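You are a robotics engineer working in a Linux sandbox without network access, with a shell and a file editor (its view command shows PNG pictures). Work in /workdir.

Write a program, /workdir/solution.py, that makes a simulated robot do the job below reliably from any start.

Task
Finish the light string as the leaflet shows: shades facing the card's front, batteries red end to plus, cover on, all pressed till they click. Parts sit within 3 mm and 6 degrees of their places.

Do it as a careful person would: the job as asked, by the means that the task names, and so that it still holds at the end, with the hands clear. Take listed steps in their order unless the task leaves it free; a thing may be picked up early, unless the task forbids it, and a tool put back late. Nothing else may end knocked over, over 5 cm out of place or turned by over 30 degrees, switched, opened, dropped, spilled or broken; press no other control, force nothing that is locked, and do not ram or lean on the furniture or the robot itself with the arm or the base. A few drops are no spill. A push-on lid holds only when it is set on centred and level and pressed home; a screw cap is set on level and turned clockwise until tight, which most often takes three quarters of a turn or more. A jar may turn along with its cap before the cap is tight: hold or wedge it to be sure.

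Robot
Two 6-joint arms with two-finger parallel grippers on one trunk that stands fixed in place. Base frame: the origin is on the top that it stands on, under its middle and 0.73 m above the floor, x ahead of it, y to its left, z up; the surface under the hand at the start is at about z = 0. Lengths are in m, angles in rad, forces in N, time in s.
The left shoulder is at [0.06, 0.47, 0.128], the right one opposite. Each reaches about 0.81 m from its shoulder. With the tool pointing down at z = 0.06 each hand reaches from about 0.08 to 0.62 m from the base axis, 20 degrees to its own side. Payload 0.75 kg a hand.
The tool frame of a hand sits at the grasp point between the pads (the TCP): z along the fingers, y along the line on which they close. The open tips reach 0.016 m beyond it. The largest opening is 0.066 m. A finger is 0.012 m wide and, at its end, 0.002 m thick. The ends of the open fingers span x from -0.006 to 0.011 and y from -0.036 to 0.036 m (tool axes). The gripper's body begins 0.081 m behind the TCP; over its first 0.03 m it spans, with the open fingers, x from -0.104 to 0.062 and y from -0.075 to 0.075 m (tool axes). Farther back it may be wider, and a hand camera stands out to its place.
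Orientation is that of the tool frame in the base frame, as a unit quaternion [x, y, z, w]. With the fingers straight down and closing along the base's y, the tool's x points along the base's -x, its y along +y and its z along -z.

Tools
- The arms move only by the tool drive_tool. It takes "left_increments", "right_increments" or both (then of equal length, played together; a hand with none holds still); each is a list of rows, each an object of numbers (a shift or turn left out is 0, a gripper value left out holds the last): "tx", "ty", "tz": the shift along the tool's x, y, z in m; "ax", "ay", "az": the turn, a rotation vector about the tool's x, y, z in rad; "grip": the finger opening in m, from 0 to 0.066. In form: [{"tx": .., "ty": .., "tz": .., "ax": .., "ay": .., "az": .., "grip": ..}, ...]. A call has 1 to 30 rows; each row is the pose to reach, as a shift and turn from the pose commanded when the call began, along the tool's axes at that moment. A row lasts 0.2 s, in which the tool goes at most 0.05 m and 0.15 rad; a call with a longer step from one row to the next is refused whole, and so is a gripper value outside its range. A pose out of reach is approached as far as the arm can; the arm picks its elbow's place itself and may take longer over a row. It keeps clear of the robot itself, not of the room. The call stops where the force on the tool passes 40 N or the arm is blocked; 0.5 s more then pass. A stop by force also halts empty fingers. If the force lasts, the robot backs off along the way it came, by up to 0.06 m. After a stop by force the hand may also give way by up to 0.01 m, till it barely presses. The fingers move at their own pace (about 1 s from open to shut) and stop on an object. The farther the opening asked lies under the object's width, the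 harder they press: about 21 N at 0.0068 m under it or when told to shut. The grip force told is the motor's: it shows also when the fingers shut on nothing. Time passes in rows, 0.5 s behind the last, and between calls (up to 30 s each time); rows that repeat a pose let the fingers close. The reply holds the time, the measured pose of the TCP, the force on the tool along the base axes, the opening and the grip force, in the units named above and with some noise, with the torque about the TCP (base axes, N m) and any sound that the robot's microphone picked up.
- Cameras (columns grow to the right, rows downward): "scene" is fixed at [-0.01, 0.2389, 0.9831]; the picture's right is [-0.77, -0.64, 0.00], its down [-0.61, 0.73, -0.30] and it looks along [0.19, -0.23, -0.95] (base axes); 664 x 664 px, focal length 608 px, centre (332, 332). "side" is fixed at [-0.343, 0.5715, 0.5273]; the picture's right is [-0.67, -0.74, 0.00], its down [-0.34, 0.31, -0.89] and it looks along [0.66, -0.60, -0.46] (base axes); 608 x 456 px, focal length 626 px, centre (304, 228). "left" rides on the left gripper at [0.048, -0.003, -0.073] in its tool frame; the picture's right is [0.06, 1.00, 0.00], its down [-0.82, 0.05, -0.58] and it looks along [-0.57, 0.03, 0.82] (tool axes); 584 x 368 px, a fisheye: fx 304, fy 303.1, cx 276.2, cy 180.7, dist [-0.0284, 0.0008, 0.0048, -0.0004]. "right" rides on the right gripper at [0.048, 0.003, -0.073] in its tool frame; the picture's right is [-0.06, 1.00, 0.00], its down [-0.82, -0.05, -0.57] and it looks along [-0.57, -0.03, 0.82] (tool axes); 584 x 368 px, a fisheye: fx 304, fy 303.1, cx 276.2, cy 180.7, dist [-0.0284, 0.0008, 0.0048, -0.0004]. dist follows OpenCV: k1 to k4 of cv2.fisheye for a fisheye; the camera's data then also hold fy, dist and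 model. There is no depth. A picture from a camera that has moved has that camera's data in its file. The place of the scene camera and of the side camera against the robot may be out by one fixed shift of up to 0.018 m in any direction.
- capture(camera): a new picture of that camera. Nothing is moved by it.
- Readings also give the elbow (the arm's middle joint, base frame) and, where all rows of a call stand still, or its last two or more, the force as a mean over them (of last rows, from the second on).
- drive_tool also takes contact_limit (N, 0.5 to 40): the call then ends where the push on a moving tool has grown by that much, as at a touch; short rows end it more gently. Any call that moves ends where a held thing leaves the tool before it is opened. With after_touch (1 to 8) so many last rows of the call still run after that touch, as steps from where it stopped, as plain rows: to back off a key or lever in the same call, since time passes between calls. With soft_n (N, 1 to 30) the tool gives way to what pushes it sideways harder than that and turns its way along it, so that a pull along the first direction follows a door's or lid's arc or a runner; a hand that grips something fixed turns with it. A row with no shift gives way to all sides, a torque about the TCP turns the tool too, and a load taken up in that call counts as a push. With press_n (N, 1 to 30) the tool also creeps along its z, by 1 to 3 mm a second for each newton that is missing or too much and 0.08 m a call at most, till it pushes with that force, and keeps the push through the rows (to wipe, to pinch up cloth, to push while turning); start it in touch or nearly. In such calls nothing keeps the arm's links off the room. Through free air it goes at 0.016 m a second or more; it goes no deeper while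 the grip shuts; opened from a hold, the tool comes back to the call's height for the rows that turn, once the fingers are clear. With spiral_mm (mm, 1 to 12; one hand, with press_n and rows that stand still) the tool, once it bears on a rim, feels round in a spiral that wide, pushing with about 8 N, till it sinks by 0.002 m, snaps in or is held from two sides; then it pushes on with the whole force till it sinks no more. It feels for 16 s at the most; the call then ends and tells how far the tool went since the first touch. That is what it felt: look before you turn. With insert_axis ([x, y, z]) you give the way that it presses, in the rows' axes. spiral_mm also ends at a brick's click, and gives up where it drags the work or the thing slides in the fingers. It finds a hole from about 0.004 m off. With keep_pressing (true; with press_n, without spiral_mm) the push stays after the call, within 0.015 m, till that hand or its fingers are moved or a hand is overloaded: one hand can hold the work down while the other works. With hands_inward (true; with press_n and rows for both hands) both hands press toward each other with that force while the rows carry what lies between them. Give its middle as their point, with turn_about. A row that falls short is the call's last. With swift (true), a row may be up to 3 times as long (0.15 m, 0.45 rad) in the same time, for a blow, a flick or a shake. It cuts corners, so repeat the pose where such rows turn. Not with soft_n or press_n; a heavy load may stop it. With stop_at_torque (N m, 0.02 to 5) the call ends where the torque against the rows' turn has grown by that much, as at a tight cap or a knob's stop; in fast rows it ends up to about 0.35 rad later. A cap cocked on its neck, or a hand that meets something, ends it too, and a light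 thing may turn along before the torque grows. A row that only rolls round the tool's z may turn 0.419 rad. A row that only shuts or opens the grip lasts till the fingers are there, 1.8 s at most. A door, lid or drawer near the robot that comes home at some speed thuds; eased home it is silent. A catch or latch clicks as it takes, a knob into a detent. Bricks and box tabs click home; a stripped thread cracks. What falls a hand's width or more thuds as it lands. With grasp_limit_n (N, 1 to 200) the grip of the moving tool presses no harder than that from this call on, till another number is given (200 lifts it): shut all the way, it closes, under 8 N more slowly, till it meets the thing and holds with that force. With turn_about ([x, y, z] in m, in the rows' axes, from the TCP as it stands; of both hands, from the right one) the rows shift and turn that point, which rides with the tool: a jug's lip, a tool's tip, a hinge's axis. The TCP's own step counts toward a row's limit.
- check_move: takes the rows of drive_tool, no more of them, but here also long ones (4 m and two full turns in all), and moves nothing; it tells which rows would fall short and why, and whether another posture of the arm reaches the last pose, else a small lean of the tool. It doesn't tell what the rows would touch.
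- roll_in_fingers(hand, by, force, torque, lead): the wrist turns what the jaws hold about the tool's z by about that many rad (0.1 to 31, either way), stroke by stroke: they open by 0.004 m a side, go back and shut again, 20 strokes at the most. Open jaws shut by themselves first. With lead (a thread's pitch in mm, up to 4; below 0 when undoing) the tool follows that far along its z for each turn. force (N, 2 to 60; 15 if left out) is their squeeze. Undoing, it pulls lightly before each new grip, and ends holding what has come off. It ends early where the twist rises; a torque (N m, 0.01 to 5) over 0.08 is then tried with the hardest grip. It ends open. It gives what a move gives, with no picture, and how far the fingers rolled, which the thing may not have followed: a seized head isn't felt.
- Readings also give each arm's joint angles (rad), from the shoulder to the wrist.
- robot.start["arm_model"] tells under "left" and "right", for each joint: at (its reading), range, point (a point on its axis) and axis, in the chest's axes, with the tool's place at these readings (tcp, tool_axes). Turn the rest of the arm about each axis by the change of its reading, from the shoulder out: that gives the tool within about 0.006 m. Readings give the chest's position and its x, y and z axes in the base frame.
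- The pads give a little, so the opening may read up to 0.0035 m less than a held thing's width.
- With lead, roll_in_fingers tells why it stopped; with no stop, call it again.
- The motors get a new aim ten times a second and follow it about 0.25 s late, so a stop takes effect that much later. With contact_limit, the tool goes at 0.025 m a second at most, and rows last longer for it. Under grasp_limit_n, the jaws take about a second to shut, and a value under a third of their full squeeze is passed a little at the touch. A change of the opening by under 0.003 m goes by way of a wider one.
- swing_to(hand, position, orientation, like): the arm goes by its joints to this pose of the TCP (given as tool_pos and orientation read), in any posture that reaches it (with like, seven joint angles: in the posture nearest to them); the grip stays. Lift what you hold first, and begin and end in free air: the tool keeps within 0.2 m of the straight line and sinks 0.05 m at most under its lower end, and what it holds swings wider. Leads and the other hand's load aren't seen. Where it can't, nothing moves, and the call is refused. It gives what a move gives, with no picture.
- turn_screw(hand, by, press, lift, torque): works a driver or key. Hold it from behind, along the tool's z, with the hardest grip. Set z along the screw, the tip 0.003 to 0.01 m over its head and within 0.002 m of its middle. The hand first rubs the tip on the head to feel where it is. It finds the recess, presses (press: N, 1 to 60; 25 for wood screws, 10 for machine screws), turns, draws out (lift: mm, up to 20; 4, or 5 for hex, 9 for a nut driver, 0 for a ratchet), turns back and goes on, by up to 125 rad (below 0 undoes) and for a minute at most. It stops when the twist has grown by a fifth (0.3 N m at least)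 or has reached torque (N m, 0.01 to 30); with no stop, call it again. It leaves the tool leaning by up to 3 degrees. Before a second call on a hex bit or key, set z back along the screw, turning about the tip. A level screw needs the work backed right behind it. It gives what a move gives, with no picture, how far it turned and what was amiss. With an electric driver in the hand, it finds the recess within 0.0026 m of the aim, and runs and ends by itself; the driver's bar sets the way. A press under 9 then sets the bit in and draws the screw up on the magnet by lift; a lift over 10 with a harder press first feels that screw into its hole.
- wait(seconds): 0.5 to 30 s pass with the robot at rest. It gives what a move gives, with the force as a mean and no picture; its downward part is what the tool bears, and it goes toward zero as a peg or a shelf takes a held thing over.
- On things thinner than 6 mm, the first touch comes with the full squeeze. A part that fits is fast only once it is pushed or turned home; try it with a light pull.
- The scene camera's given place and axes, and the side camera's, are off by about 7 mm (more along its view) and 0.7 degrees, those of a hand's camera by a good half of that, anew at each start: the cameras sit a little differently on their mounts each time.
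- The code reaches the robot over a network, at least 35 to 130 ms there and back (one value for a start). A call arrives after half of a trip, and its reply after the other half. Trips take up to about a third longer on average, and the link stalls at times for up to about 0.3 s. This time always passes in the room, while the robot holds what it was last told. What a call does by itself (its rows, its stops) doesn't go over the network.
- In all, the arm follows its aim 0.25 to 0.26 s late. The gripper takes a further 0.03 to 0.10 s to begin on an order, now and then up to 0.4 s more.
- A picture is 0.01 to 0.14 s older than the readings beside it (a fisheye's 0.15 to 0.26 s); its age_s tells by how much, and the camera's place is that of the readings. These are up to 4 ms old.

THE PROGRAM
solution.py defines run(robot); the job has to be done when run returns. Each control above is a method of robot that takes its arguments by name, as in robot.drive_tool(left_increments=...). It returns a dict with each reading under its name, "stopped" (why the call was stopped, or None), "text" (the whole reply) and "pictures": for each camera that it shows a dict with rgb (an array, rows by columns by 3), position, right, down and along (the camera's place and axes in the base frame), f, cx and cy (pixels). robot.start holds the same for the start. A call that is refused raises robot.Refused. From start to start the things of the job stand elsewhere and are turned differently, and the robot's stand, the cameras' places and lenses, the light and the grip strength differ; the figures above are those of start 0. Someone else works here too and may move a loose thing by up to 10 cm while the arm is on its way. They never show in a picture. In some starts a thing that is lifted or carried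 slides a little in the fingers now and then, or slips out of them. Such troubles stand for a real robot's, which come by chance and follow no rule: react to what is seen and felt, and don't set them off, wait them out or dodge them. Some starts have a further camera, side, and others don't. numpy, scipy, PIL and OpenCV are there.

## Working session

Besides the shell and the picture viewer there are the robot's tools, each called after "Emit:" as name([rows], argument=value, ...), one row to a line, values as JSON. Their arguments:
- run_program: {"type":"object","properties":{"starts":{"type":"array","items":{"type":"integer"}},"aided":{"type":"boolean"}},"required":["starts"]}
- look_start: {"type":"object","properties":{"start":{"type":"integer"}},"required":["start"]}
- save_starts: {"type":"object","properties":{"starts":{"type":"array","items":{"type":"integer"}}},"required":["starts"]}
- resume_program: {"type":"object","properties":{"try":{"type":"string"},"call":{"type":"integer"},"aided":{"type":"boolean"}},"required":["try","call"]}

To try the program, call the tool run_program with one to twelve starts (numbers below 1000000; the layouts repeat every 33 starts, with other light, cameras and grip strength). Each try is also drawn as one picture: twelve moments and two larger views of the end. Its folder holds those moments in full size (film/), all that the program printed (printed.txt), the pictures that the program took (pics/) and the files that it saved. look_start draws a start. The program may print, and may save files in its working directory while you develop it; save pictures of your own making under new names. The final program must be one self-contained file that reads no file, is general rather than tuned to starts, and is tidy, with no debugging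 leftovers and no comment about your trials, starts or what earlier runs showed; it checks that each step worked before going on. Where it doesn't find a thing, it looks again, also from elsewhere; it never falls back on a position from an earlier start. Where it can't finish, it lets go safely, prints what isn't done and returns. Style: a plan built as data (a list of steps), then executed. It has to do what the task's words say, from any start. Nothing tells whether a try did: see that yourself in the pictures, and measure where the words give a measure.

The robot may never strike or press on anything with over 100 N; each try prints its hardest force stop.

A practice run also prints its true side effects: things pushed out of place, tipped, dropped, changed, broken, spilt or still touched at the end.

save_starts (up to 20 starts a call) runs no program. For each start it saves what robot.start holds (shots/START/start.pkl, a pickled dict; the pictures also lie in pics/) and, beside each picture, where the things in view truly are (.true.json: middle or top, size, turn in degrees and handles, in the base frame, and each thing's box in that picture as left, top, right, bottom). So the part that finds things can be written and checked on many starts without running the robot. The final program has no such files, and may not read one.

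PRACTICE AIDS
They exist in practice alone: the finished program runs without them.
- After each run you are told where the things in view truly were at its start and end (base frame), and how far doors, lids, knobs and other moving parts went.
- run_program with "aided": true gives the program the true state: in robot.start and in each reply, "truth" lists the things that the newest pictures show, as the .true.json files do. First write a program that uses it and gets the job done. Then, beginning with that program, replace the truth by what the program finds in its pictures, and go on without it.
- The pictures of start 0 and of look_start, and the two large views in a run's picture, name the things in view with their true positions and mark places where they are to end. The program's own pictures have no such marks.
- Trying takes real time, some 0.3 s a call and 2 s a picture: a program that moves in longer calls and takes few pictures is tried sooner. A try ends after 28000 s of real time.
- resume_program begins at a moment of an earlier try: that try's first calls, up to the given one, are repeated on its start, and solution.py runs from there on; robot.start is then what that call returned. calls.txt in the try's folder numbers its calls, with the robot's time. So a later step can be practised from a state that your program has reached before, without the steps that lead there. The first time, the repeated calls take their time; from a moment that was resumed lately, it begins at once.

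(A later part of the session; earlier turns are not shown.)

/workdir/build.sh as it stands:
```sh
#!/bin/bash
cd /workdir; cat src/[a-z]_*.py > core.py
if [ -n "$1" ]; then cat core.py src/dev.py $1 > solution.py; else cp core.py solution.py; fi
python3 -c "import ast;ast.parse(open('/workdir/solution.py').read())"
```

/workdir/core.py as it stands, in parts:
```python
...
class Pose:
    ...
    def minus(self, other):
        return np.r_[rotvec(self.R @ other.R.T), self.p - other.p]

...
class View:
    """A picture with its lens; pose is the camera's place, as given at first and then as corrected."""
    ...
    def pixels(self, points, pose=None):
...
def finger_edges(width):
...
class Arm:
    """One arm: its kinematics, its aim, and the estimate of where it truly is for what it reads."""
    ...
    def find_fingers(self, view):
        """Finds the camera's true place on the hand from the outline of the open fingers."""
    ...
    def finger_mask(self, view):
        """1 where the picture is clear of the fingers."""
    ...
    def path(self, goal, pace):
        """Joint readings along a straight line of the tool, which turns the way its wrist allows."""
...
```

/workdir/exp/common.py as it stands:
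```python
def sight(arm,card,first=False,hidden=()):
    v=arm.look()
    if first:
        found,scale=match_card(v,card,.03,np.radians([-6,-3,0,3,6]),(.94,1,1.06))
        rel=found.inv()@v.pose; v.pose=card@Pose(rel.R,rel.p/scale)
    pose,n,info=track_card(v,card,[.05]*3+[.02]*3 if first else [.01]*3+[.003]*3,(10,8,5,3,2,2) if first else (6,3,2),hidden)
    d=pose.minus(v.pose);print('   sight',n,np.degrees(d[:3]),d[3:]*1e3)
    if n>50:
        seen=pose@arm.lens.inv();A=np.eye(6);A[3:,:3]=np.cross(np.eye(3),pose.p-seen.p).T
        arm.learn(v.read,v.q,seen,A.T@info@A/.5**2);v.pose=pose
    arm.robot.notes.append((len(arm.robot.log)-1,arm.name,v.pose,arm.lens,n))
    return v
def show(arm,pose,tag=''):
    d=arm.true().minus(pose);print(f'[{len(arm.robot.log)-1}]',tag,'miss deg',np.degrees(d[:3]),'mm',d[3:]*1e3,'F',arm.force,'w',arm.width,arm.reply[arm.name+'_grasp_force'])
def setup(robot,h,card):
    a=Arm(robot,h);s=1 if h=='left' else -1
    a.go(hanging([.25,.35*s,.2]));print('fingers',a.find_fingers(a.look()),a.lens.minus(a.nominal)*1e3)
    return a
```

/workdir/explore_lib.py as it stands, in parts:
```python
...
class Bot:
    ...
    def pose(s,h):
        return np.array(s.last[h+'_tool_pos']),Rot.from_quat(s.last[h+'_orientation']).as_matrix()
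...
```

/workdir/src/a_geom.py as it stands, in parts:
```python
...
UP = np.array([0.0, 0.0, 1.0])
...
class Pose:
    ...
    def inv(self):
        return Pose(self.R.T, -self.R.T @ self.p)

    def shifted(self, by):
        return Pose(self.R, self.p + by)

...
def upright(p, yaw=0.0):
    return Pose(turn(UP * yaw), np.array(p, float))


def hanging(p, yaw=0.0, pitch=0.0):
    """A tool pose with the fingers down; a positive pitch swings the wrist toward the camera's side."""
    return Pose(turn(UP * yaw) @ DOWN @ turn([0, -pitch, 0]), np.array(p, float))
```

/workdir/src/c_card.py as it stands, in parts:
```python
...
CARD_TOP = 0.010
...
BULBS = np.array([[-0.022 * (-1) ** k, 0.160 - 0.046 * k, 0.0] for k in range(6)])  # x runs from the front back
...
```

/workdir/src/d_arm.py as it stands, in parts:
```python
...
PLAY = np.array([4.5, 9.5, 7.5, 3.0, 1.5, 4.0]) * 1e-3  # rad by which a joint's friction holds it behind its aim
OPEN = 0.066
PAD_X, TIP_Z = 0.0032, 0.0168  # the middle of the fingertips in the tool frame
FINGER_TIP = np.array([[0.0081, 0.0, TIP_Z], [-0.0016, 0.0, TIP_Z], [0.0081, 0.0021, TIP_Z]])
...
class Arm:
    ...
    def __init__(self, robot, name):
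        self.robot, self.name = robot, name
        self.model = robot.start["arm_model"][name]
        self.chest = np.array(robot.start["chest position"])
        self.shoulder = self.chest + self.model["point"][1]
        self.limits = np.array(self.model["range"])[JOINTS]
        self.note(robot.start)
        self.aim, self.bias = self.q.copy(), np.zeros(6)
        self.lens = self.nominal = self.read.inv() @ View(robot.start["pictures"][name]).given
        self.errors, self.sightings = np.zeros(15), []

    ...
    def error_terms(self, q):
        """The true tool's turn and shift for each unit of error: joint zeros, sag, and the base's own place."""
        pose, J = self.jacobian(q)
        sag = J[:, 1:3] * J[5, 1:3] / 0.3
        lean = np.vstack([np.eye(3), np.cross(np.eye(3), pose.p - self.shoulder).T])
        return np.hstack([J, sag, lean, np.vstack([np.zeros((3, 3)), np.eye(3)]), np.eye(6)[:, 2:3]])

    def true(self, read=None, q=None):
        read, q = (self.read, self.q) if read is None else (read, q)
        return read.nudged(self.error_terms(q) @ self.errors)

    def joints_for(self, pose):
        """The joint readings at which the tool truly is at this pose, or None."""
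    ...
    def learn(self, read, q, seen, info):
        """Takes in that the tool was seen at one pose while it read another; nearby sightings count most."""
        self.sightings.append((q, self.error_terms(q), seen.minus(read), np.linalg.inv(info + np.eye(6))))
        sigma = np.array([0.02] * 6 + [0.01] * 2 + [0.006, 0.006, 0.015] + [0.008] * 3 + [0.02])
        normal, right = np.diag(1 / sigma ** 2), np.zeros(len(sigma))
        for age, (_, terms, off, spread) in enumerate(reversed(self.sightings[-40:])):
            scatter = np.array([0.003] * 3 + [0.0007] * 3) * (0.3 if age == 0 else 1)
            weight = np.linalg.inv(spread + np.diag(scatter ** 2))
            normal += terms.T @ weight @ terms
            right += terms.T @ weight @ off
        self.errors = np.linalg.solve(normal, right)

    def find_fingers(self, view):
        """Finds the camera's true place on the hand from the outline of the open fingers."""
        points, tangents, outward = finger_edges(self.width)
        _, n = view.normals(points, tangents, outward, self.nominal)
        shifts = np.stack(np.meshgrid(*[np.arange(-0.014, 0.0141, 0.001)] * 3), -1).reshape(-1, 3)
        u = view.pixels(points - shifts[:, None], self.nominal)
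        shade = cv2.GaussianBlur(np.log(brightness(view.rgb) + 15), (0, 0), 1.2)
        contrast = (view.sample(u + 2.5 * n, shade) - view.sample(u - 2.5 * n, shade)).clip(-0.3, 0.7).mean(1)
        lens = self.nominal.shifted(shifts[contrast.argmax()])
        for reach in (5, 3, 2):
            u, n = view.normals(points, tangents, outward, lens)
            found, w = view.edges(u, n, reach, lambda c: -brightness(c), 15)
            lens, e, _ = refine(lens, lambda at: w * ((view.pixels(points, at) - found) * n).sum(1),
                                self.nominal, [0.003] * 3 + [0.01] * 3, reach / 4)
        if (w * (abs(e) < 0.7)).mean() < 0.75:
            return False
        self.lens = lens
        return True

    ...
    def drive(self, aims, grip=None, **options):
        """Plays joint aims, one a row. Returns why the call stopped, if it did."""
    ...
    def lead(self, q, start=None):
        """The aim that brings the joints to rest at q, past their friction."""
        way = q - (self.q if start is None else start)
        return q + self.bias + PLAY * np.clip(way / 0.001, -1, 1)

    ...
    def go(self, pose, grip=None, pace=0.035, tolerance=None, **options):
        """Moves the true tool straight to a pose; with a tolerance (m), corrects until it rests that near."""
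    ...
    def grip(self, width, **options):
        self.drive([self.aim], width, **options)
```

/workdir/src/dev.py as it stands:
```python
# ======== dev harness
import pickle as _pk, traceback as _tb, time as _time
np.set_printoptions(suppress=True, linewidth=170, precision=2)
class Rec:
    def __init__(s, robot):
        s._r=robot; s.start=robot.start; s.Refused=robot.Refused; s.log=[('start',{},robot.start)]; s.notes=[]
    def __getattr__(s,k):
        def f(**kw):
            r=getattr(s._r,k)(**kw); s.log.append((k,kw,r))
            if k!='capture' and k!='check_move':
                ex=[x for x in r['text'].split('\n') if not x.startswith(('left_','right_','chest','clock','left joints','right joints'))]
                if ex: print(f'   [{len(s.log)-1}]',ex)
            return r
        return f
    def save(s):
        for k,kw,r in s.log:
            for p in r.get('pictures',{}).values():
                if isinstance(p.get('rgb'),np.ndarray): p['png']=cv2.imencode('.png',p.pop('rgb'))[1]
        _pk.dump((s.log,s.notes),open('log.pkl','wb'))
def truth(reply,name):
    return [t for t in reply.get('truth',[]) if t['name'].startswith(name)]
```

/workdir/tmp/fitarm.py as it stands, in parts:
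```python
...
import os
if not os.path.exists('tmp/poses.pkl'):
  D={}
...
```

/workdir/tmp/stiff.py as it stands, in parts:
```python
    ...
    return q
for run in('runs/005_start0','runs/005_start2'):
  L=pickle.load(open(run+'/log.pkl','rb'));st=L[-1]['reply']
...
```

```bash
cd /workdir; cut -c1-330 runs/007_start0/printed.txt | head -70; sed -i 's/arm.name,v.pose,arm.lens,n))/arm.name,(v.pose.R,v.pose.p),(arm.lens.R,arm.lens.p),n))/' exp/common.py; ls runs/007_start0/pics | grep png | tr '\n' ' '
```

```text
fingers False [0. 0. 0. 0. 0. 0.]
fingers False [0. 0. 0. 0. 0. 0.]
[8]  miss deg [0.69 0.11 0.  ] mm [-0.4 -0.5  0.4] F [-2.3  4.  -1.3] w 0.0661 0.0
   sight 337 [-1.74  0.46  0.41] [0.64 6.37 2.13]
[14]  miss deg [-0.06 -0.55  0.2 ] mm [-0.34  0.37  0.46] F [ 1.6 -1.9  0.2] w 0.0661 0.0
   sight 408 [-0.31 -0.09  0.13] [-0.92  4.69  0.67]
   sight 297 [-0.17  0.19  0.06] [ 1.36  0.48 -0.1 ]
[20]  miss deg [ 0.26 -0.35 -0.34] mm [-0.74 -0.03 -1.01] F [0.  0.1 1.7] w 0.0661 0.0
   sight 116 [-0.15  0.18  0.07] [ 1.16 -0.61 -1.43]
[22] shut miss deg [ 0.45 -0.28 -0.28] mm [-0.06 -0.56 -2.7 ] F [ 2.4 -1.   7.6] w 0.0388 21.0
   sight 74 [-0.09  0.1   0.03] [ 0.01 -0.   -0.17]
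   sight 235 [-0.09  0.02 -0.19] [-0.31  0.63 -1.13]
   sight 159 [ 0.22 -0.17 -0.12] [-0.17 -3.13 -0.1 ]
   sight 143 [0.23 0.01 0.08] [ 0.24 -2.06 -0.38]
[32]  miss deg [-0.09  0.35 -0.12] mm [-0.11 -0.75 33.19] F [-2.2  3.8 -0.4] w 0.0388 21.2
[33] z 0.030 miss deg [-0.21 -0.34 -0.11] mm [ 1.79  0.36 30.51] F [ 1.3 -0.1  2.3] w 0.0388 20.3
[34] z 0.026 miss deg [-0.07  0.23  0.14] mm [-0.63 -0.4  25.71] F [0.7 0.8 1.4] w 0.0388 20.7
[35] z 0.022 miss deg [-0.08 -0.45  0.02] mm [ 1.24  0.   23.31] F [1.1 0.3 1.3] w 0.0388 21.1
[36] z 0.018 miss deg [ 0.05  0.11 -0.07] mm [-0.37 -0.49 19.11] F [-0.1 -0.8  2.3] w 0.0388 21.2
   sight 123 [ 0.4  -0.04  0.39] [ 0.91 -2.07  0.89]
[38] z 0.014 miss deg [-0.3  -0.08  0.02] mm [ 0.81 -1.15 15.9 ] F [ 1.  -0.7  2.1] w 0.0381 19.2
[39] z 0.010 miss deg [-0.41 -0.2  -0.06] mm [ 0.25 -0.36 10.24] F [ 0.1 -1.   2.2] w 0.0381 19.6
   [40] ['heard: snap']
[40] z 0.006 miss deg [-0.17 -0.1  -0.05] mm [-0.04 -0.    5.64] F [-0.2  1.9  1.8] w 0.0381 19.9
[41] z 0.002 miss deg [ 0.18  0.13 -0.05] mm [-0.14  0.41  3.32] F [0.3 1.6 7.8] w 0.0369 16.7
[42] z -0.002 miss deg [ 0.3   0.24 -0.04] mm [-0.33  0.54  1.32] F [-0.6  1.6 12.6] w 0.0364 19.7
   sight 96 [ 0.4   0.16 -0.12] [ 1.1  -2.67 -0.23]
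[44] z -0.006 miss deg [ 0.19  0.17 -0.19] mm [ 0.2  -0.53  0.8 ] F [-2.1  2.2 19. ] w 0.0364 20.3
[45] z -0.010 miss deg [ 0.08  0.06 -0.19] mm [ 0.3  -0.72  0.61] F [-3.1  5.6 26.5] w 0.0363 20.3
[46] z -0.014 miss deg [-0.15 -0.06 -0.18] mm [ 0.62 -0.92  0.33] F [-4.7  7.2 32.9] w 0.0362 19.6
[47] relax miss deg [-0.04 -0.17 -0.3 ] mm [ 0.8  -1.12  0.52] F [-2.   2.2  2.2] w 0.0362 19.7
   sight 99 [0.33 0.16 0.04] [ 0.18 -0.9   0.09]
   [49] ['heard: pop']
   sight 121 [0.28 0.07 0.03] [-0.13 -0.9   0.02]
   sight 184 [ 0.01 -0.08 -0.1 ] [-0.05 -1.32 -1.19]
[{'name': 'pumpkin shade', 'centre': [0.253, 0.15, 0.036], 'size': [0.04, 0.04, 0.039], 'yaw': -91.0, 'tilt': 0, 'foot_top_z': [0.016, 0.055]}, {'name': 'pumpkin shade', 'centre': [0.412, -0.254, 0.02], 'size': [0.04, 0.04, 0.039], 'yaw': -137.0, 'tilt': 0, 'foot_top_z': [0.0, 0.039]}]
{'stopped': None, 'text': "left hand would fall short: row 2, 3 (row 2: the arm would meet the robot's body; short by 0.063 m and 0.0 rad; another posture of the arm reaches the last pose)", 'left hand would fall short': "row 2, 3 (row 2: the arm would meet the robot's body; short by 0.063 m and 0.0 rad; another posture of the a
Traceback (most recent call last):
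  File "solution.py", line 563, in run
    robot.save()
    ~~~~~~~~~~^^
  File "solution.py", line 538, in save
    _pk.dump((s.log,s.notes),open('log.pkl','wb'))
    ~~~~~~~~^^^^^^^^^^^^^^^^^^^^^^^^^^^^^^^^^^^^^^
_pickle.PicklingError: Can't pickle <class '<run_path>.Pose'>: import of module '<run_path>' failed
000_left.png 000_right.png 000_scene.png 000_side.png 002_right.png 004_left.png 010_left.png 017_left.png 021_left.png 024_left.png 026_left.png 029_left.png 031_left.png 037_left.png 043_left.png 049_left.png 055_left.png 057_left.png 059_left.png 
```

```bash
cd /workdir
cat > tmp/util.py <<'E'
import sys; sys.path.insert(0,'/workdir')
from core import *
import pickle,json,glob
np.set_printoptions(suppress=True,linewidth=170,precision=2)
class Fake:
    class Refused(Exception): pass
    def __init__(s,st): s.start=st
def start(i): return pickle.load(open(f'/workdir/shots/{i}/start.pkl','rb'))
def pic(f):
    d=json.load(open(f[:-4]+'.json'));d['rgb']=cv2.imread(f)[...,::-1];return d
def load(run):
    log,notes=pickle.load(open(run+'/log.pkl','rb'))
    for k,kw,r in log:
        for p in r.get('pictures',{}).values():
            if 'png' in p: p['rgb']=cv2.imdecode(p.pop('png'),1)
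    return log,notes
def draw(v,pts,sc=2,col=(0,255,255),im=None,box=None):
    if im is None: im=cv2.resize(v.rgb.clip(0,255).astype(np.uint8),None,fx=sc,fy=sc,interpolation=cv2.INTER_CUBIC)
    for u in np.reshape(pts,(-1,2)):
        if np.isfinite(u).all() and abs(u).max()<3000: cv2.circle(im,tuple(((u+.5)*sc*16-8).astype(int).tolist()),14,col,-1,cv2.LINE_AA,4)
    return im
def sheet(ims,n,f='/workdir/tmp/a.png'):
    h=max(i.shape[0] for i in ims);w=max(i.shape[1] for i in ims);r=(len(ims)+n-1)//n
    S=np.zeros((r*h,n*w,3),np.uint8)
    for k,im in enumerate(ims): S[k//n*h:k//n*h+im.shape[0],k%n*w:k%n*w+im.shape[1]]=im
    cv2.imwrite(f,S[...,::-1])
E
python3 - <<'E'
exec(open('tmp/util.py').read())
ims=[]
for h,f in(('right','002'),('left','004')):
    a=Arm(Fake(start(0)),h);v=View(pic(f'runs/007_start0/pics/{f}_{h}.png'))
    print(a.find_fingers(v),a.lens.minus(a.nominal)*1e3)
    v.clear=a.finger_mask(v);v.rgb[v.clear==0]+=[40,0,0]
    ims.append(draw(v,v.pixels(finger_edges(.066)[0],a.lens),1))
sheet(ims,2)
E
```

```text
True [-13.86  -0.51  -1.29  -1.74   2.76   3.95]
True [ 5.48  2.69  2.17  2.5  -0.58 -3.33]
```

View /workdir/tmp/a.png

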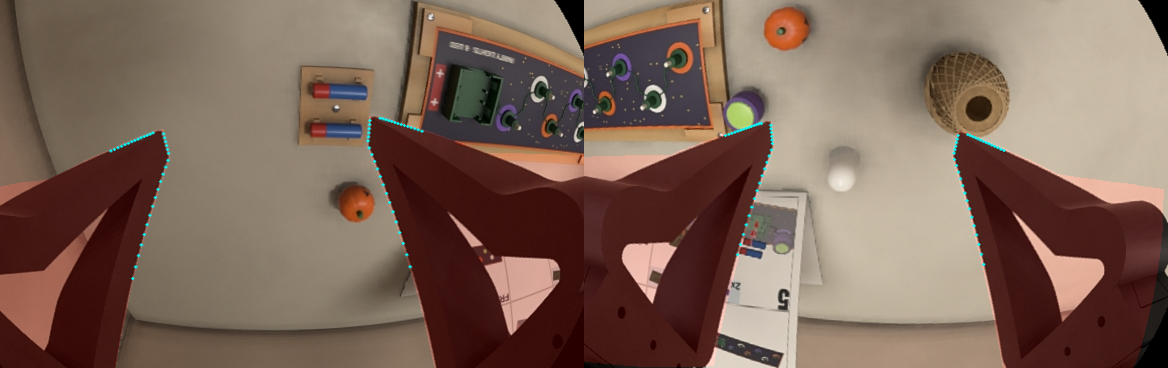

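```bash
cd /workdir; python3 - <<'E'
s=open('src/d_arm.py').read()
s=s.replace("""        points, tangents, outward = finger_edges(self.width)
""","""        view.clear[:] = 1
        points, tangents, outward = finger_edges(self.width)
""")
s=s.replace("self.errors, self.sightings = np.zeros(15), []","self.errors, self.sightings = np.zeros(len(ERROR_SIZES)), []")
s=s.replace('''        """The true tool's turn and shift for each unit of error: joint zeros, sag, and the base's own place."""''','''        """The true tool's turn and shift for each unit of the errors listed in ERROR_SIZES."""''')
s=s.replace("""        lean = np.vstack([np.eye(3), np.cross(np.eye(3), pose.p - self.shoulder).T])
        return np.hstack([J, sag, lean, np.vstack([np.zeros((3, 3)), np.eye(3)]), np.eye(6)[:, 2:3]])
""","""        base = np.eye(6)
        base[3:, :3] = np.cross(np.eye(3), pose.p - self.shoulder).T
        return np.hstack([J, sag, base, np.kron(np.eye(2), pose.R[:, :2])])
""")
s=s.replace("""        sigma = np.array([0.02] * 6 + [0.01] * 2 + [0.006, 0.006, 0.015] + [0.008] * 3 + [0.02])
        normal, right = np.diag(1 / sigma ** 2), np.zeros(len(sigma))
""","""        normal, right = np.diag(1 / ERROR_SIZES ** 2), np.zeros(len(ERROR_SIZES))
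""")
s=s.replace("OPEN = 0.066\n","""ERROR_SIZES = np.array([0.008, 0.008, 0.008, 0.025, 0.025, 0.04]  # the joints' zeros
                       + [0.006] * 2  # sag of shoulder and elbow
                       + [0.006, 0.006, 0.01] + [0.006] * 3  # turn and shift of the arm's foot
                       + [0.008] * 2 + [0.0015] * 2)  # tilt and shift of the fingers on the wrist
OPEN = 0.066
""")
open('src/d_arm.py','w').write(s)
E
cat >> exp/common.py <<'E'
def run(robot):
    robot=Rec(robot)
    try: main(robot)
    except Exception: _tb.print_exc(file=__import__('sys').stdout)
    robot.save()
def tell(a,name,k=0):
    r=a.robot.capture(camera='side');t=truth(r,name)
    print('   TRUTH',[(x['centre'],x['yaw'],x['tilt']) for x in t])
def descend(a,t,z0,z1,step=.002,fmax=12,tag=''):
    qp=a.joints_for(t.shifted(UP*z0));f0=None
    for z in np.arange(z0-step,z1,-step):
        q=a.joints_for(t.shifted(UP*z))
        if z==z0-step: a.drive([a.lead(q)])
        else: a.drive([a.aim+q-qp])
        qp=q;show(a,t,f'z {z*1e3:.0f}')
        if 'snap' in a.reply['text'] or 'click' in a.reply['text']: return True
        if a.force[2]>fmax: return False
E
cat > exp/e2.py <<'E'
def main(robot):
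    card=upright([.275,-.01,CARD_TOP])
    r=setup(robot,'right',card);a=setup(robot,'left',card)
    for i,(p,y) in enumerate((([.27,.12,.12],0),([.25,.2,.1],-1.2))):
        a.go(hanging(p,y));sight(a,card,i==0)
    def pick(c,yaw,z,own):
        c=np.array(c);g=hanging(c+[0,0,z],yaw);g=g.shifted(-g.R[:,0]*PAD_X)
        a.go(g.shifted(UP*.06),grip=.06,tolerance=.002);sight(a,card)
        a.go(g,tolerance=.001,pace=.015)
        a.grip(0);show(a,g,'shut')
        inhand=a.true().inv()@upright(c,own)
        a.go(g.shifted(UP*.08));return inhand
    def over(t):
        a.go(t.shifted(UP*.05));sight(a,card)
        a.go(t.shifted(UP*.026),tolerance=.0007);sight(a,card);a.go(t.shifted(UP*.024),tolerance=.0007)
    yaw=np.radians(175+90-360);inhand=pick([.231,.269,0],yaw,.022,yaw)
    t=card@upright(BULBS[0]+[0,0,.006],.3)@inhand.inv();over(t)
    descend(a,t,.024,-.02);sight(a,card);a.grip(.055);tell(a,'pump')
    a.go(t.shifted(UP*.002),tolerance=.001);a.grip(0);show(a,t,'regrip')
    t=card@upright(BULBS[0]+[0,0,.006],0)@inhand.inv();a.go(t.shifted(UP*.001));show(a,t,'turned');tell(a,'pump')
    print('PULL')
    for i in range(14):
        a.drive([a.aim+a.joints_for(t.shifted(UP*.002))-a.joints_for(t)]);show(a,t,'pull')
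        if (a.true().p-t.p)[2]>.008: break
    for off in([.003,0,0],[0,-.005,0]):
        print('OFF',off);a.go(t.shifted(UP*.03))
        over(t.shifted(off));ok=descend(a,t.shifted(off),.024,-.02,.003);tell(a,'pump')
    a.grip(.055);a.go(t.shifted(UP*.06));tell(a,'pump')
E
cat exp/common.py exp/e2.py > exp/cur.py; ./build.sh exp/cur.py
```

```text
(no output)
```

Emit:
run_program(starts=[0], aided=true)

```text
start 0: the program ran to its end; ended at 96 s after 116 calls; force stops 0; side effects: none; picture: runs/008_start0/film.png
truly, at the start (base frame, m): pumpkin shade middle [0.231, 0.269, 0.02], turned 175.0 degrees; ghost shade middle [0.17, -0.234, 0.022], turned -85.0 degrees; cauldron shade middle [0.157, 0.301, 0.017], turned -120.0 degrees; pumpkin shade middle [0.412, -0.254, 0.02], turned -137.0 degrees; ghost shade middle [0.374, 0.323, 0.022], turned 52.0 degrees; cauldron shade middle [0.312, 0.223, 0.017], turned -76.0 degrees; battery middle [0.287, -0.287, 0.011], turned -90.0 degrees; battery middle [0.327, -0.287, 0.011], turned -90.0 degrees; battery cover middle [0.151, -0.359, 0.011], turned -103.0 degrees; light string card middle [0.275, -0.01, 0.024], turned -90.0 degrees; leaflet middle [0.528, 0.077, 0.133], turned -86.0 degrees; ball of twine middle [0.274, 0.428, 0.036], turned -111.0 degrees
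truly, at the end (base frame, m): pumpkin shade middle [0.264, 0.142, 0.041], turned -80.0 degrees; ghost shade middle [0.17, -0.234, 0.022], turned -85.0 degrees; cauldron shade middle [0.157, 0.301, 0.017], turned -120.0 degrees; pumpkin shade middle [0.412, -0.254, 0.02], turned -137.0 degrees; ghost shade middle [0.374, 0.323, 0.022], turned 52.0 degrees; cauldron shade middle [0.312, 0.223, 0.017], turned -76.0 degrees; battery middle [0.287, -0.287, 0.011], turned -90.0 degrees; battery middle [0.327, -0.287, 0.011], turned -90.0 degrees; battery cover middle [0.151, -0.359, 0.011], turned -103.0 degrees; light string card middle [0.272, -0.019, 0.029], turned -95.0 degrees; leaflet middle [0.528, 0.077, 0.133], turned -86.0 degrees; ball of twine middle [0.274, 0.428, 0.036], turned -111.0 degrees
 5.08] F [-0.7 -0.7 -4. ] w 0.0387 21.2
[59] pull miss deg [0.81 0.21 0.01] mm [-0.03  1.48  6.88] F [-1.9 -0.1 -4.6] w 0.0387 21.3
[60] pull miss deg [ 1.03  0.33 -0.  ] mm [-0.26  2.27  8.46] F [-1.2 -0.3 -4.8] w 0.0387 20.9
OFF [0.003, 0, 0]
   sight 52 [-0.22  0.58  1.98] [-5.93  0.   -0.67]
   sight 49 [-0.17  0.41  1.64] [-4.03 -1.97  2.74]
[77] z 21 miss deg [-0.24 -0.02  0.34] mm [-0.23 -0.18 21.33] F [0.9 0.1 1.7] w 0.0385 20.8
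[78] z 18 miss deg [-0.35 -0.03  0.36] mm [-0.06 -0.28 19.03] F [ 0.8 -1.   0.2] w 0.0385 21.2
[79] z 15 miss deg [-0.34 -0.15  0.38] mm [ 0.   -0.47 15.7 ] F [ 0.  -0.4  1.1] w 0.0385 21.3
[80] z 12 miss deg [-0.34 -0.05  0.4 ] mm [ 0.   -0.47 11.7 ] F [ 0.1 -0.6  1.9] w 0.0385 21.2
[81] z 9 miss deg [-0.33 -0.06  0.42] mm [ 0.05 -0.57  9.39] F [ 0.2 -1.   2.3] w 0.0385 21.1
[82] z 6 miss deg [-0.44  0.04  0.43] mm [ 0.15 -0.98  5.89] F [1.6 0.5 2.3] w 0.0385 20.7
[83] z 3 miss deg [-0.44  0.04  0.45] mm [ 0.4  -1.48  3.48] F [-0.1  1.4  1.1] w 0.0385 20.8
[84] z 0 miss deg [-0.32  0.04  0.33] mm [-0.01 -1.27  2.97] F [-0.7  2.6  7.6] w 0.0385 21.0
[85] z -3 miss deg [-0.32  0.04  0.33] mm [ 0.09 -1.37  2.97] F [-2.   3.4 13.8] w 0.0385 20.6
   TRUTH [([0.26, 0.148, 0.038], -77.0, 3), ([0.412, -0.254, 0.02], -137.0, 0)]
OFF [0, -0.005, 0]
   sight 52 [-0.28  0.54  2.26] [-5.53  0.   -0.69]
   sight 60 [ 0.05 -0.98  2.2 ] [-5.38 -2.57 -2.49]
[103] z 21 miss deg [ 0.24 -0.39 -0.23] mm [ 1.11  1.21 20.33] F [ 1.6 -0.4 -0.1] w 0.0387 21.1
[104] z 18 miss deg [ 0.25 -0.39 -0.22] mm [ 0.76  0.36 17.12] F [ 1.2 -0.3  0.7] w 0.0386 20.9
[105] z 15 miss deg [ 0.26 -0.4  -0.2 ] mm [ 0.56  0.51 13.81] F [ 1.5 -0.2  1.6] w 0.0386 20.8
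[106] z 12 miss deg [ 0.14 -0.4  -0.2 ] mm [ 1.13 -0.59 12.01] F [0.2 0.5 1. ] w 0.0386 21.0
[107] z 9 miss deg [ 0.03 -0.51 -0.3 ] mm [ 1.14 -0.56 10.12] F [0.8 0.  1.6] w 0.0386 21.2
[108] z 6 miss deg [-0.08 -0.51 -0.28] mm [ 1.42 -1.23  7.42] F [1.4 0.4 2.3] w 0.0383 20.4
[109] z 3 miss deg [-0.2  -0.62 -0.16] mm [ 1.02 -1.29  5.33] F [0.1 0.1 4. ] w 0.0383 21.0
[110] z 0 miss deg [-0.19 -0.52 -0.26] mm [ 1.42 -1.57  2.52] F [0.3 1.1 3.4] w 0.0383 21.1
[111] z -3 miss deg [-0.2  -0.63 -0.26] mm [ 1.3  -1.66  2.42] F [-0.9  1.9 11.2] w 0.0383 20.8
[112] z -6 miss deg [-0.31 -0.63 -0.26] mm [ 1.42 -1.76  2.23] F [-2.4  4.8 15.6] w 0.0383 21.3
   TRUTH [([0.263, 0.143, 0.038], -80.0, 3), ([0.412, -0.254, 0.02], -137.0, 0)]
   TRUTH [([0.264, 0.142, 0.041], -80.0, 0), ([0.412, -0.254, 0.02], -137.0, 0)]
```

```bash
cd /workdir; cut -c1-150 $(ls -d runs/*_start0 | tail -1)/printed.txt | head -90
```

```text
fingers True [-13.43  -0.73  -0.95  -1.72   2.81   3.95]
fingers True [ 5.48  2.61  2.17  2.5  -0.58 -3.33]
   sight 346 [-1.36  0.32  0.46] [ 0.35  3.56 -0.65]
   sight 335 [-0.79 -0.52  0.64] [-1.05 -2.26 -0.64]
   sight 313 [ 0.14  0.18 -0.05] [0.18 0.8  0.42]
[12] shut miss deg [-0.05  0.29 -0.11] mm [-0.83  1.28 -1.69] F [ 0.3 -0.4  7.2] w 0.0388 20.2
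   sight 196 [-0.08  0.06 -0.57] [ 0.88 -1.4  -0.4 ]
   sight 142 [ 0.04 -0.01  0.15] [ 0.09 -0.91 -0.03]
[31] z 22 miss deg [ 0.07 -0.31 -0.27] mm [ 1.27  1.11 23.8 ] F [ 0.3 -0.9  0.9] w 0.0387 20.3
[32] z 20 miss deg [ 0.07 -0.31 -0.26] mm [ 1.6   0.6  21.69] F [ 0.9 -0.4  1.6] w 0.0387 20.7
[33] z 18 miss deg [-0.02 -0.44 -0.25] mm [ 1.72  0.3  20.49] F [ 1.5 -0.2  2.7] w 0.0387 19.7
[34] z 16 miss deg [-0.02 -0.45 -0.24] mm [ 1.85 -0.21 18.27] F [ 1.5 -0.4  2.5] w 0.0387 19.6
[35] z 14 miss deg [ 0.   -0.56 -0.23] mm [ 1.46 -0.02 15.95] F [0.4 0.4 2. ] w 0.0387 20.1
[36] z 12 miss deg [ 0.   -0.57 -0.23] mm [ 1.68 -0.33 14.44] F [ 0.8 -0.3  1.9] w 0.0387 19.7
[37] z 10 miss deg [ 0.01 -0.57 -0.22] mm [ 1.59 -0.43 14.14] F [0.4 1.6 5.7] w 0.0387 19.8
[38] z 8 miss deg [-0.09 -0.7  -0.22] mm [ 1.7  -0.53 13.24] F [0.7 0.8 9.6] w 0.0384 19.8
[39] z 6 miss deg [-0.09 -0.7  -0.21] mm [ 1.51 -0.24 12.43] F [-0.2  3.2 10.4] w 0.0385 20.1
[40] z 4 miss deg [ 0.03 -0.69 -0.32] mm [ 1.93 -0.54 10.51] F [ 0.3 -1.3  3. ] w 0.0385 19.6
[41] z 2 miss deg [ 0.   -0.48 -0.3 ] mm [ 1.42 -0.49  4.28] F [0.5 0.3 2.5] w 0.0385 19.9
[42] z -0 miss deg [ 0.   -0.48 -0.29] mm [ 1.44 -0.3   2.57] F [0.8 0.  3.4] w 0.0385 19.9
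[43] z -2 miss deg [ 0.01 -0.48 -0.29] mm [ 1.36 -0.51  0.86] F [-0.2  0.   5.1] w 0.0385 19.2
   [44] ['heard: snap']
[44] z -4 miss deg [ 0.01 -0.48 -0.28] mm [ 1.48 -0.51 -0.05] F [-0.2  1.   6.4] w 0.0385 19.9
   sight 105 [-0.01 -0.02  0.07] [-0.37  0.93  0.54]
   TRUTH [([0.254, 0.149, 0.036], -64.0, 0), ([0.412, -0.254, 0.02], -137.0, 0)]
[49] regrip miss deg [0.09 0.34 0.33] mm [-0.46  0.21  1.64] F [-1.5  3.1  0.6] w 0.0386 20.9
[50] turned miss deg [ 0.02 -0.03  0.62] mm [0.2  0.3  1.33] F [-2.5  3.3  3.6] w 0.0387 21.2
   TRUTH [([0.254, 0.149, 0.036], -74.0, 0), ([0.412, -0.254, 0.02], -137.0, 0)]
PULL
[52] pull miss deg [ 0.02 -0.03  0.39] mm [0.21 0.29 1.33] F [-3.7  3.6  2.4] w 0.0387 21.0
[53] pull miss deg [ 0.02 -0.03  0.39] mm [0.21 0.29 1.33] F [-2.3  2.5 -0.1] w 0.0387 20.9
[54] pull miss deg [ 0.13 -0.03  0.27] mm [0.19 0.49 1.72] F [-0.9  0.7 -0.1] w 0.0387 20.9
[55] pull miss deg [0.25 0.09 0.27] mm [-0.03  0.39  2.82] F [-2.   1.5  0.3] w 0.0387 21.1
[56] pull miss deg [0.36 0.2  0.26] mm [0.16 0.58 3.61] F [-1.5  1.9 -3.3] w 0.0387 20.3
[57] pull miss deg [0.58 0.21 0.14] mm [0.32 0.88 4.7 ] F [-0.2  1.6 -3.1] w 0.0387 21.0
[58] pull miss deg [0.81 0.21 0.13] mm [-0.11  0.78  5.08] F [-0.7 -0.7 -4. ] w 0.0387 21.2
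[59] pull miss deg [0.81 0.21 0.01] mm [-0.03  1.48  6.88] F [-1.9 -0.1 -4.6] w 0.0387 21.3
[60] pull miss deg [ 1.03  0.33 -0.  ] mm [-0.26  2.27  8.46] F [-1.2 -0.3 -4.8] w 0.0387 20.9
OFF [0.003, 0, 0]
   sight 52 [-0.22  0.58  1.98] [-5.93  0.   -0.67]
   sight 49 [-0.17  0.41  1.64] [-4.03 -1.97  2.74]
[77] z 21 miss deg [-0.24 -0.02  0.34] mm [-0.23 -0.18 21.33] F [0.9 0.1 1.7] w 0.0385 20.8
[78] z 18 miss deg [-0.35 -0.03  0.36] mm [-0.06 -0.28 19.03] F [ 0.8 -1.   0.2] w 0.0385 21.2
[79] z 15 miss deg [-0.34 -0.15  0.38] mm [ 0.   -0.47 15.7 ] F [ 0.  -0.4  1.1] w 0.0385 21.3
[80] z 12 miss deg [-0.34 -0.05  0.4 ] mm [ 0.   -0.47 11.7 ] F [ 0.1 -0.6  1.9] w 0.0385 21.2
[81] z 9 miss deg [-0.33 -0.06  0.42] mm [ 0.05 -0.57  9.39] F [ 0.2 -1.   2.3] w 0.0385 21.1
[82] z 6 miss deg [-0.44  0.04  0.43] mm [ 0.15 -0.98  5.89] F [1.6 0.5 2.3] w 0.0385 20.7
[83] z 3 miss deg [-0.44  0.04  0.45] mm [ 0.4  -1.48  3.48] F [-0.1  1.4  1.1] w 0.0385 20.8
[84] z 0 miss deg [-0.32  0.04  0.33] mm [-0.01 -1.27  2.97] F [-0.7  2.6  7.6] w 0.0385 21.0
[85] z -3 miss deg [-0.32  0.04  0.33] mm [ 0.09 -1.37  2.97] F [-2.   3.4 13.8] w 0.0385 20.6
   TRUTH [([0.26, 0.148, 0.038], -77.0, 3), ([0.412, -0.254, 0.02], -137.0, 0)]
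OFF [0, -0.005, 0]
   sight 52 [-0.28  0.54  2.26] [-5.53  0.   -0.69]
   sight 60 [ 0.05 -0.98  2.2 ] [-5.38 -2.57 -2.49]
[103] z 21 miss deg [ 0.24 -0.39 -0.23] mm [ 1.11  1.21 20.33] F [ 1.6 -0.4 -0.1] w 0.0387 21.1
[104] z 18 miss deg [ 0.25 -0.39 -0.22] mm [ 0.76  0.36 17.12] F [ 1.2 -0.3  0.7] w 0.0386 20.9
[105] z 15 miss deg [ 0.26 -0.4  -0.2 ] mm [ 0.56  0.51 13.81] F [ 1.5 -0.2  1.6] w 0.0386 20.8
[106] z 12 miss deg [ 0.14 -0.4  -0.2 ] mm [ 1.13 -0.59 12.01] F [0.2 0.5 1. ] w 0.0386 21.0
[107] z 9 miss deg [ 0.03 -0.51 -0.3 ] mm [ 1.14 -0.56 10.12] F [0.8 0.  1.6] w 0.0386 21.2
[108] z 6 miss deg [-0.08 -0.51 -0.28] mm [ 1.42 -1.23  7.42] F [1.4 0.4 2.3] w 0.0383 20.4
[109] z 3 miss deg [-0.2  -0.62 -0.16] mm [ 1.02 -1.29  5.33] F [0.1 0.1 4. ] w 0.0383 21.0
[110] z 0 miss deg [-0.19 -0.52 -0.26] mm [ 1.42 -1.57  2.52] F [0.3 1.1 3.4] w 0.0383 21.1
[111] z -3 miss deg [-0.2  -0.63 -0.26] mm [ 1.3  -1.66  2.42] F [-0.9  1.9 11.2] w 0.0383 20.8
[112] z -6 miss deg [-0.31 -0.63 -0.26] mm [ 1.42 -1.76  2.23] F [-2.4  4.8 15.6] w 0.0383 21.3
   TRUTH [([0.263, 0.143, 0.038], -80.0, 3), ([0.412, -0.254, 0.02], -137.0, 0)]
   TRUTH [([0.264, 0.142, 0.041], -80.0, 0), ([0.412, -0.254, 0.02], -137.0, 0)]
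```

```bash
cd /workdir
cat > tmp/box.py <<'E'
exec(open('tmp/util.py').read())
import vis0
sys.modules['__main__'].Cam=vis0.Cam
D=pickle.load(open('tmp/poses.pkl','rb'))
O=np.array([.275,-.01,.010]);V=[]
for run in('runs/005_start0','runs/005_start2'):
  for c in D[(run,'right')][1]:
    v=View(dict(rgb=c.rgb,f=304.,fy=303.1,cx=276.2,cy=180.7,dist=c.k,model='fisheye',right=c.Rt[:,0],down=c.Rt[:,1],along=c.Rt[:,2],position=c.tt-O));V.append(v)
V=[v for v in V if v.pose.p[1]<-.1 and v.pose.p[2]<.15]
def ortho(v,z,x0=-.04,x1=.04,y0=-.19,y1=-.10,res=.00016,gam=.55):
    xs=np.arange(x1,x0,-res);ys=np.arange(y1,y0,-res);X,Y=np.meshgrid(xs,ys,indexing='ij')
    u=v.pixels(np.stack([X,Y,X*0+z],-1)).astype(np.float32)
    im=cv2.remap(v.rgb,u[...,0],u[...,1],cv2.INTER_CUBIC).clip(0,255);im=(255*(im/160).clip(0,1)**gam).astype(np.uint8)
    for x in np.arange(np.ceil(x0*100),x1*100+.1)/100:
        for y in np.arange(np.ceil(y0*100),y1*100+.1)/100:
            cv2.circle(im,(int(round((y1-y)/res)),int(round((x1-x)/res))),1,(255,255,0),-1)
        cv2.putText(im,'%d'%round(x*1e3),(0,int((x1-x)/res)),0,.4,(255,255,0))
    for y in np.arange(np.ceil(y0*100),y1*100+.1)/100: cv2.putText(im,'%d'%round(y*1e3),(int((y1-y)/res)-15,10),0,.4,(255,255,0))
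    return im
if __name__=='__main__':
    for v in V: print(v.pose.p)
    sheet([ortho(V[i],z) for z in(.003,.019) for i in(0,2,3)],3)
E
python3 tmp/box.py
```

```text
[-0.02 -0.15  0.13]
[-0.03 -0.17  0.14]
[-0.   -0.19  0.14]
[-0.   -0.19  0.1 ]
[-0.11 -0.21  0.13]
[-0.03 -0.15  0.14]
[-0.04 -0.18  0.15]
[-0.   -0.2   0.15]
[-0.   -0.2   0.11]
[-0.12 -0.22  0.15]
```

View /workdir/tmp/a.png

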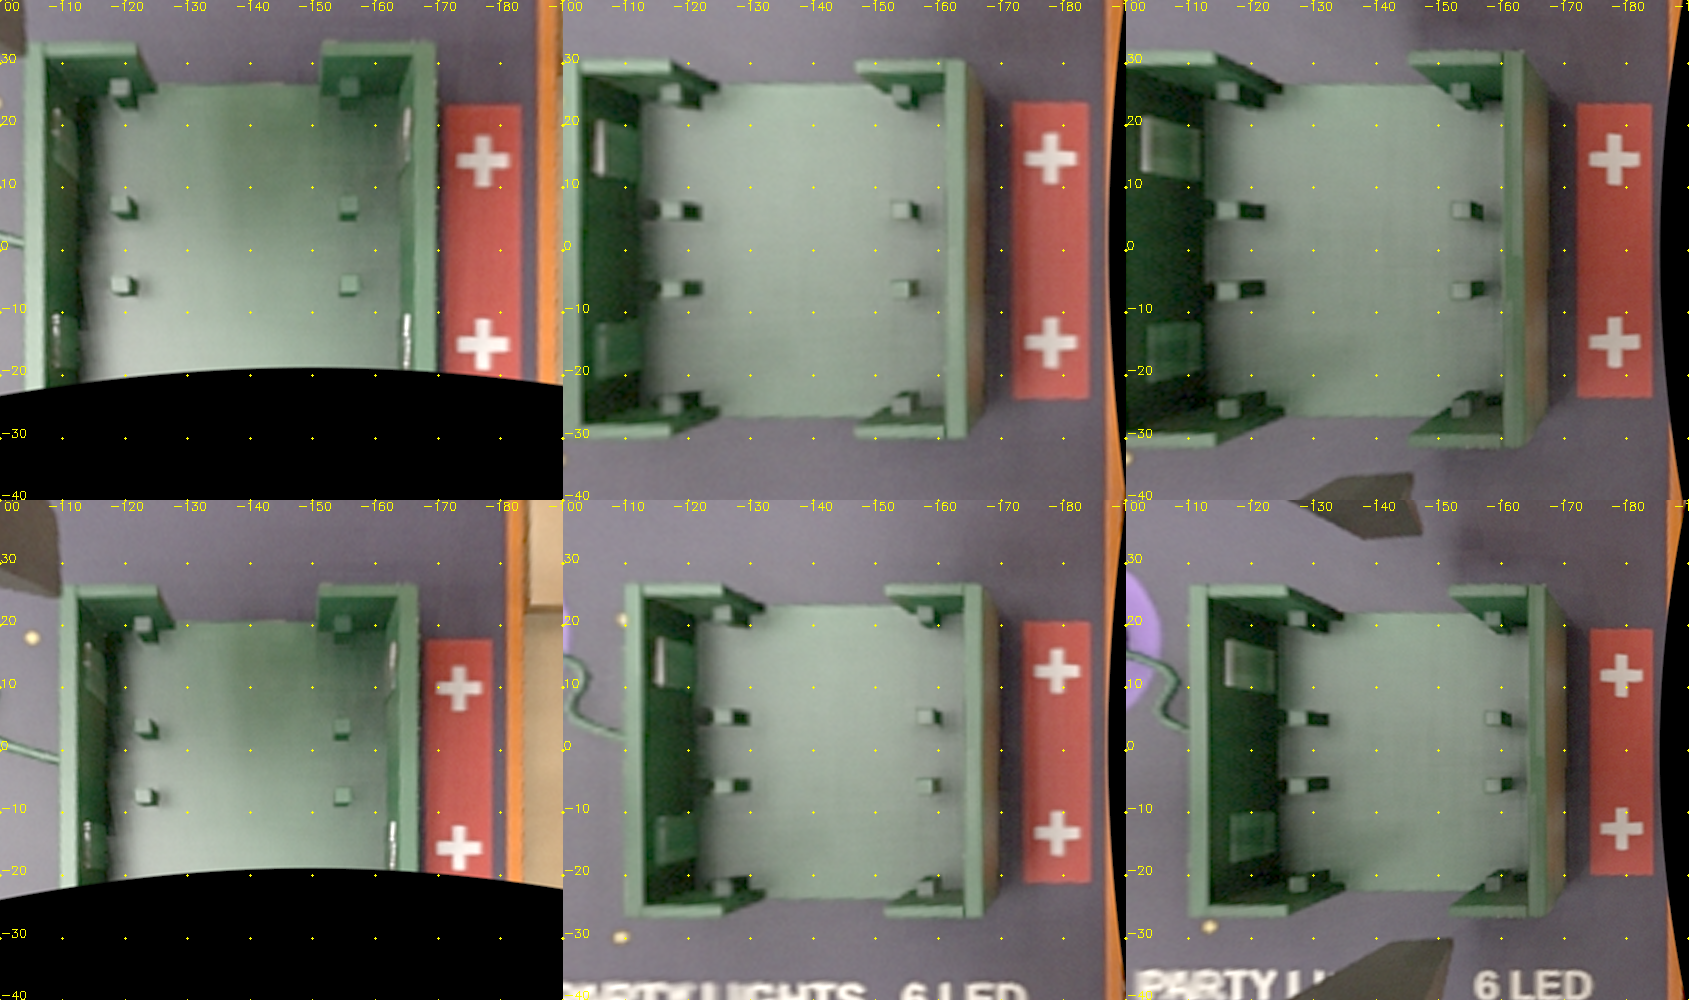

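```bash
cd /workdir
cat > exp/e3.py <<'E'
def main(robot):
    card=upright([.275,.04,CARD_TOP])
    l=setup(robot,'left',card);a=setup(robot,'right',card)
    for i,(p,y) in enumerate((([.27,-.06,.12],0),([.275,-.12,.1],1.57))):
        a.go(hanging(p,y));sight(a,card,i==0)
    def pick(c,yaw,z,own,w):
        c=np.array(c);g=hanging(c+[0,0,z],yaw);g=g.shifted(-g.R[:,0]*PAD_X)
        a.go(g.shifted(UP*.06),grip=.066,tolerance=.002);sight(a,card)
        a.go(g.shifted(UP*.02),grip=w,tolerance=.001);sight(a,card)
        a.go(g,tolerance=.0007,pace=.015);sight(a,card)
        a.grip(0);show(a,g,'shut');sight(a,card)
        inhand=a.true().inv()@upright(c,own)
        a.go(g.shifted(UP*.06));sight(a,card);return inhand
    def over(t,z):
        a.go(t.shifted(UP*.05));sight(a,card)
        a.go(t.shifted(UP*(z+.002)),tolerance=.0007);sight(a,card);a.go(t.shifted(UP*z),tolerance=.0005)
    for x,s in((.327,1),(.287,-1)):
        inhand=pick([x,-.237,.011],np.pi/2,.013,0,.03)
        t=card@upright([.015*s,-.1385,.009])@inhand.inv();over(t,.021)
        descend(a,t,.021,-.02,.003,20);sight(a,card);a.grip(.022);a.go(t.shifted(UP*.05));sight(a,card);tell(a,'battery')
    inhand=pick([.177,-.312,0],np.pi/2,.028,0,.03)
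    t=card@upright([0,-.1385,.010])@inhand.inv();over(t,.014)
    descend(a,t,.014,-.03,.003,25);sight(a,card);a.grip(.03);a.go(t.shifted(UP*.05),grip=.066);sight(a,card);tell(a,'battery')
    for p,y in(([.27,-.1,.09],0),([.29,-.06,.09],.5),([.275,-.08,.09],1.57)):
        a.go(hanging(p,y));sight(a,card)
E
cat exp/common.py exp/e3.py > exp/cur.py; ./build.sh exp/cur.py
```

```text
(no output)
```

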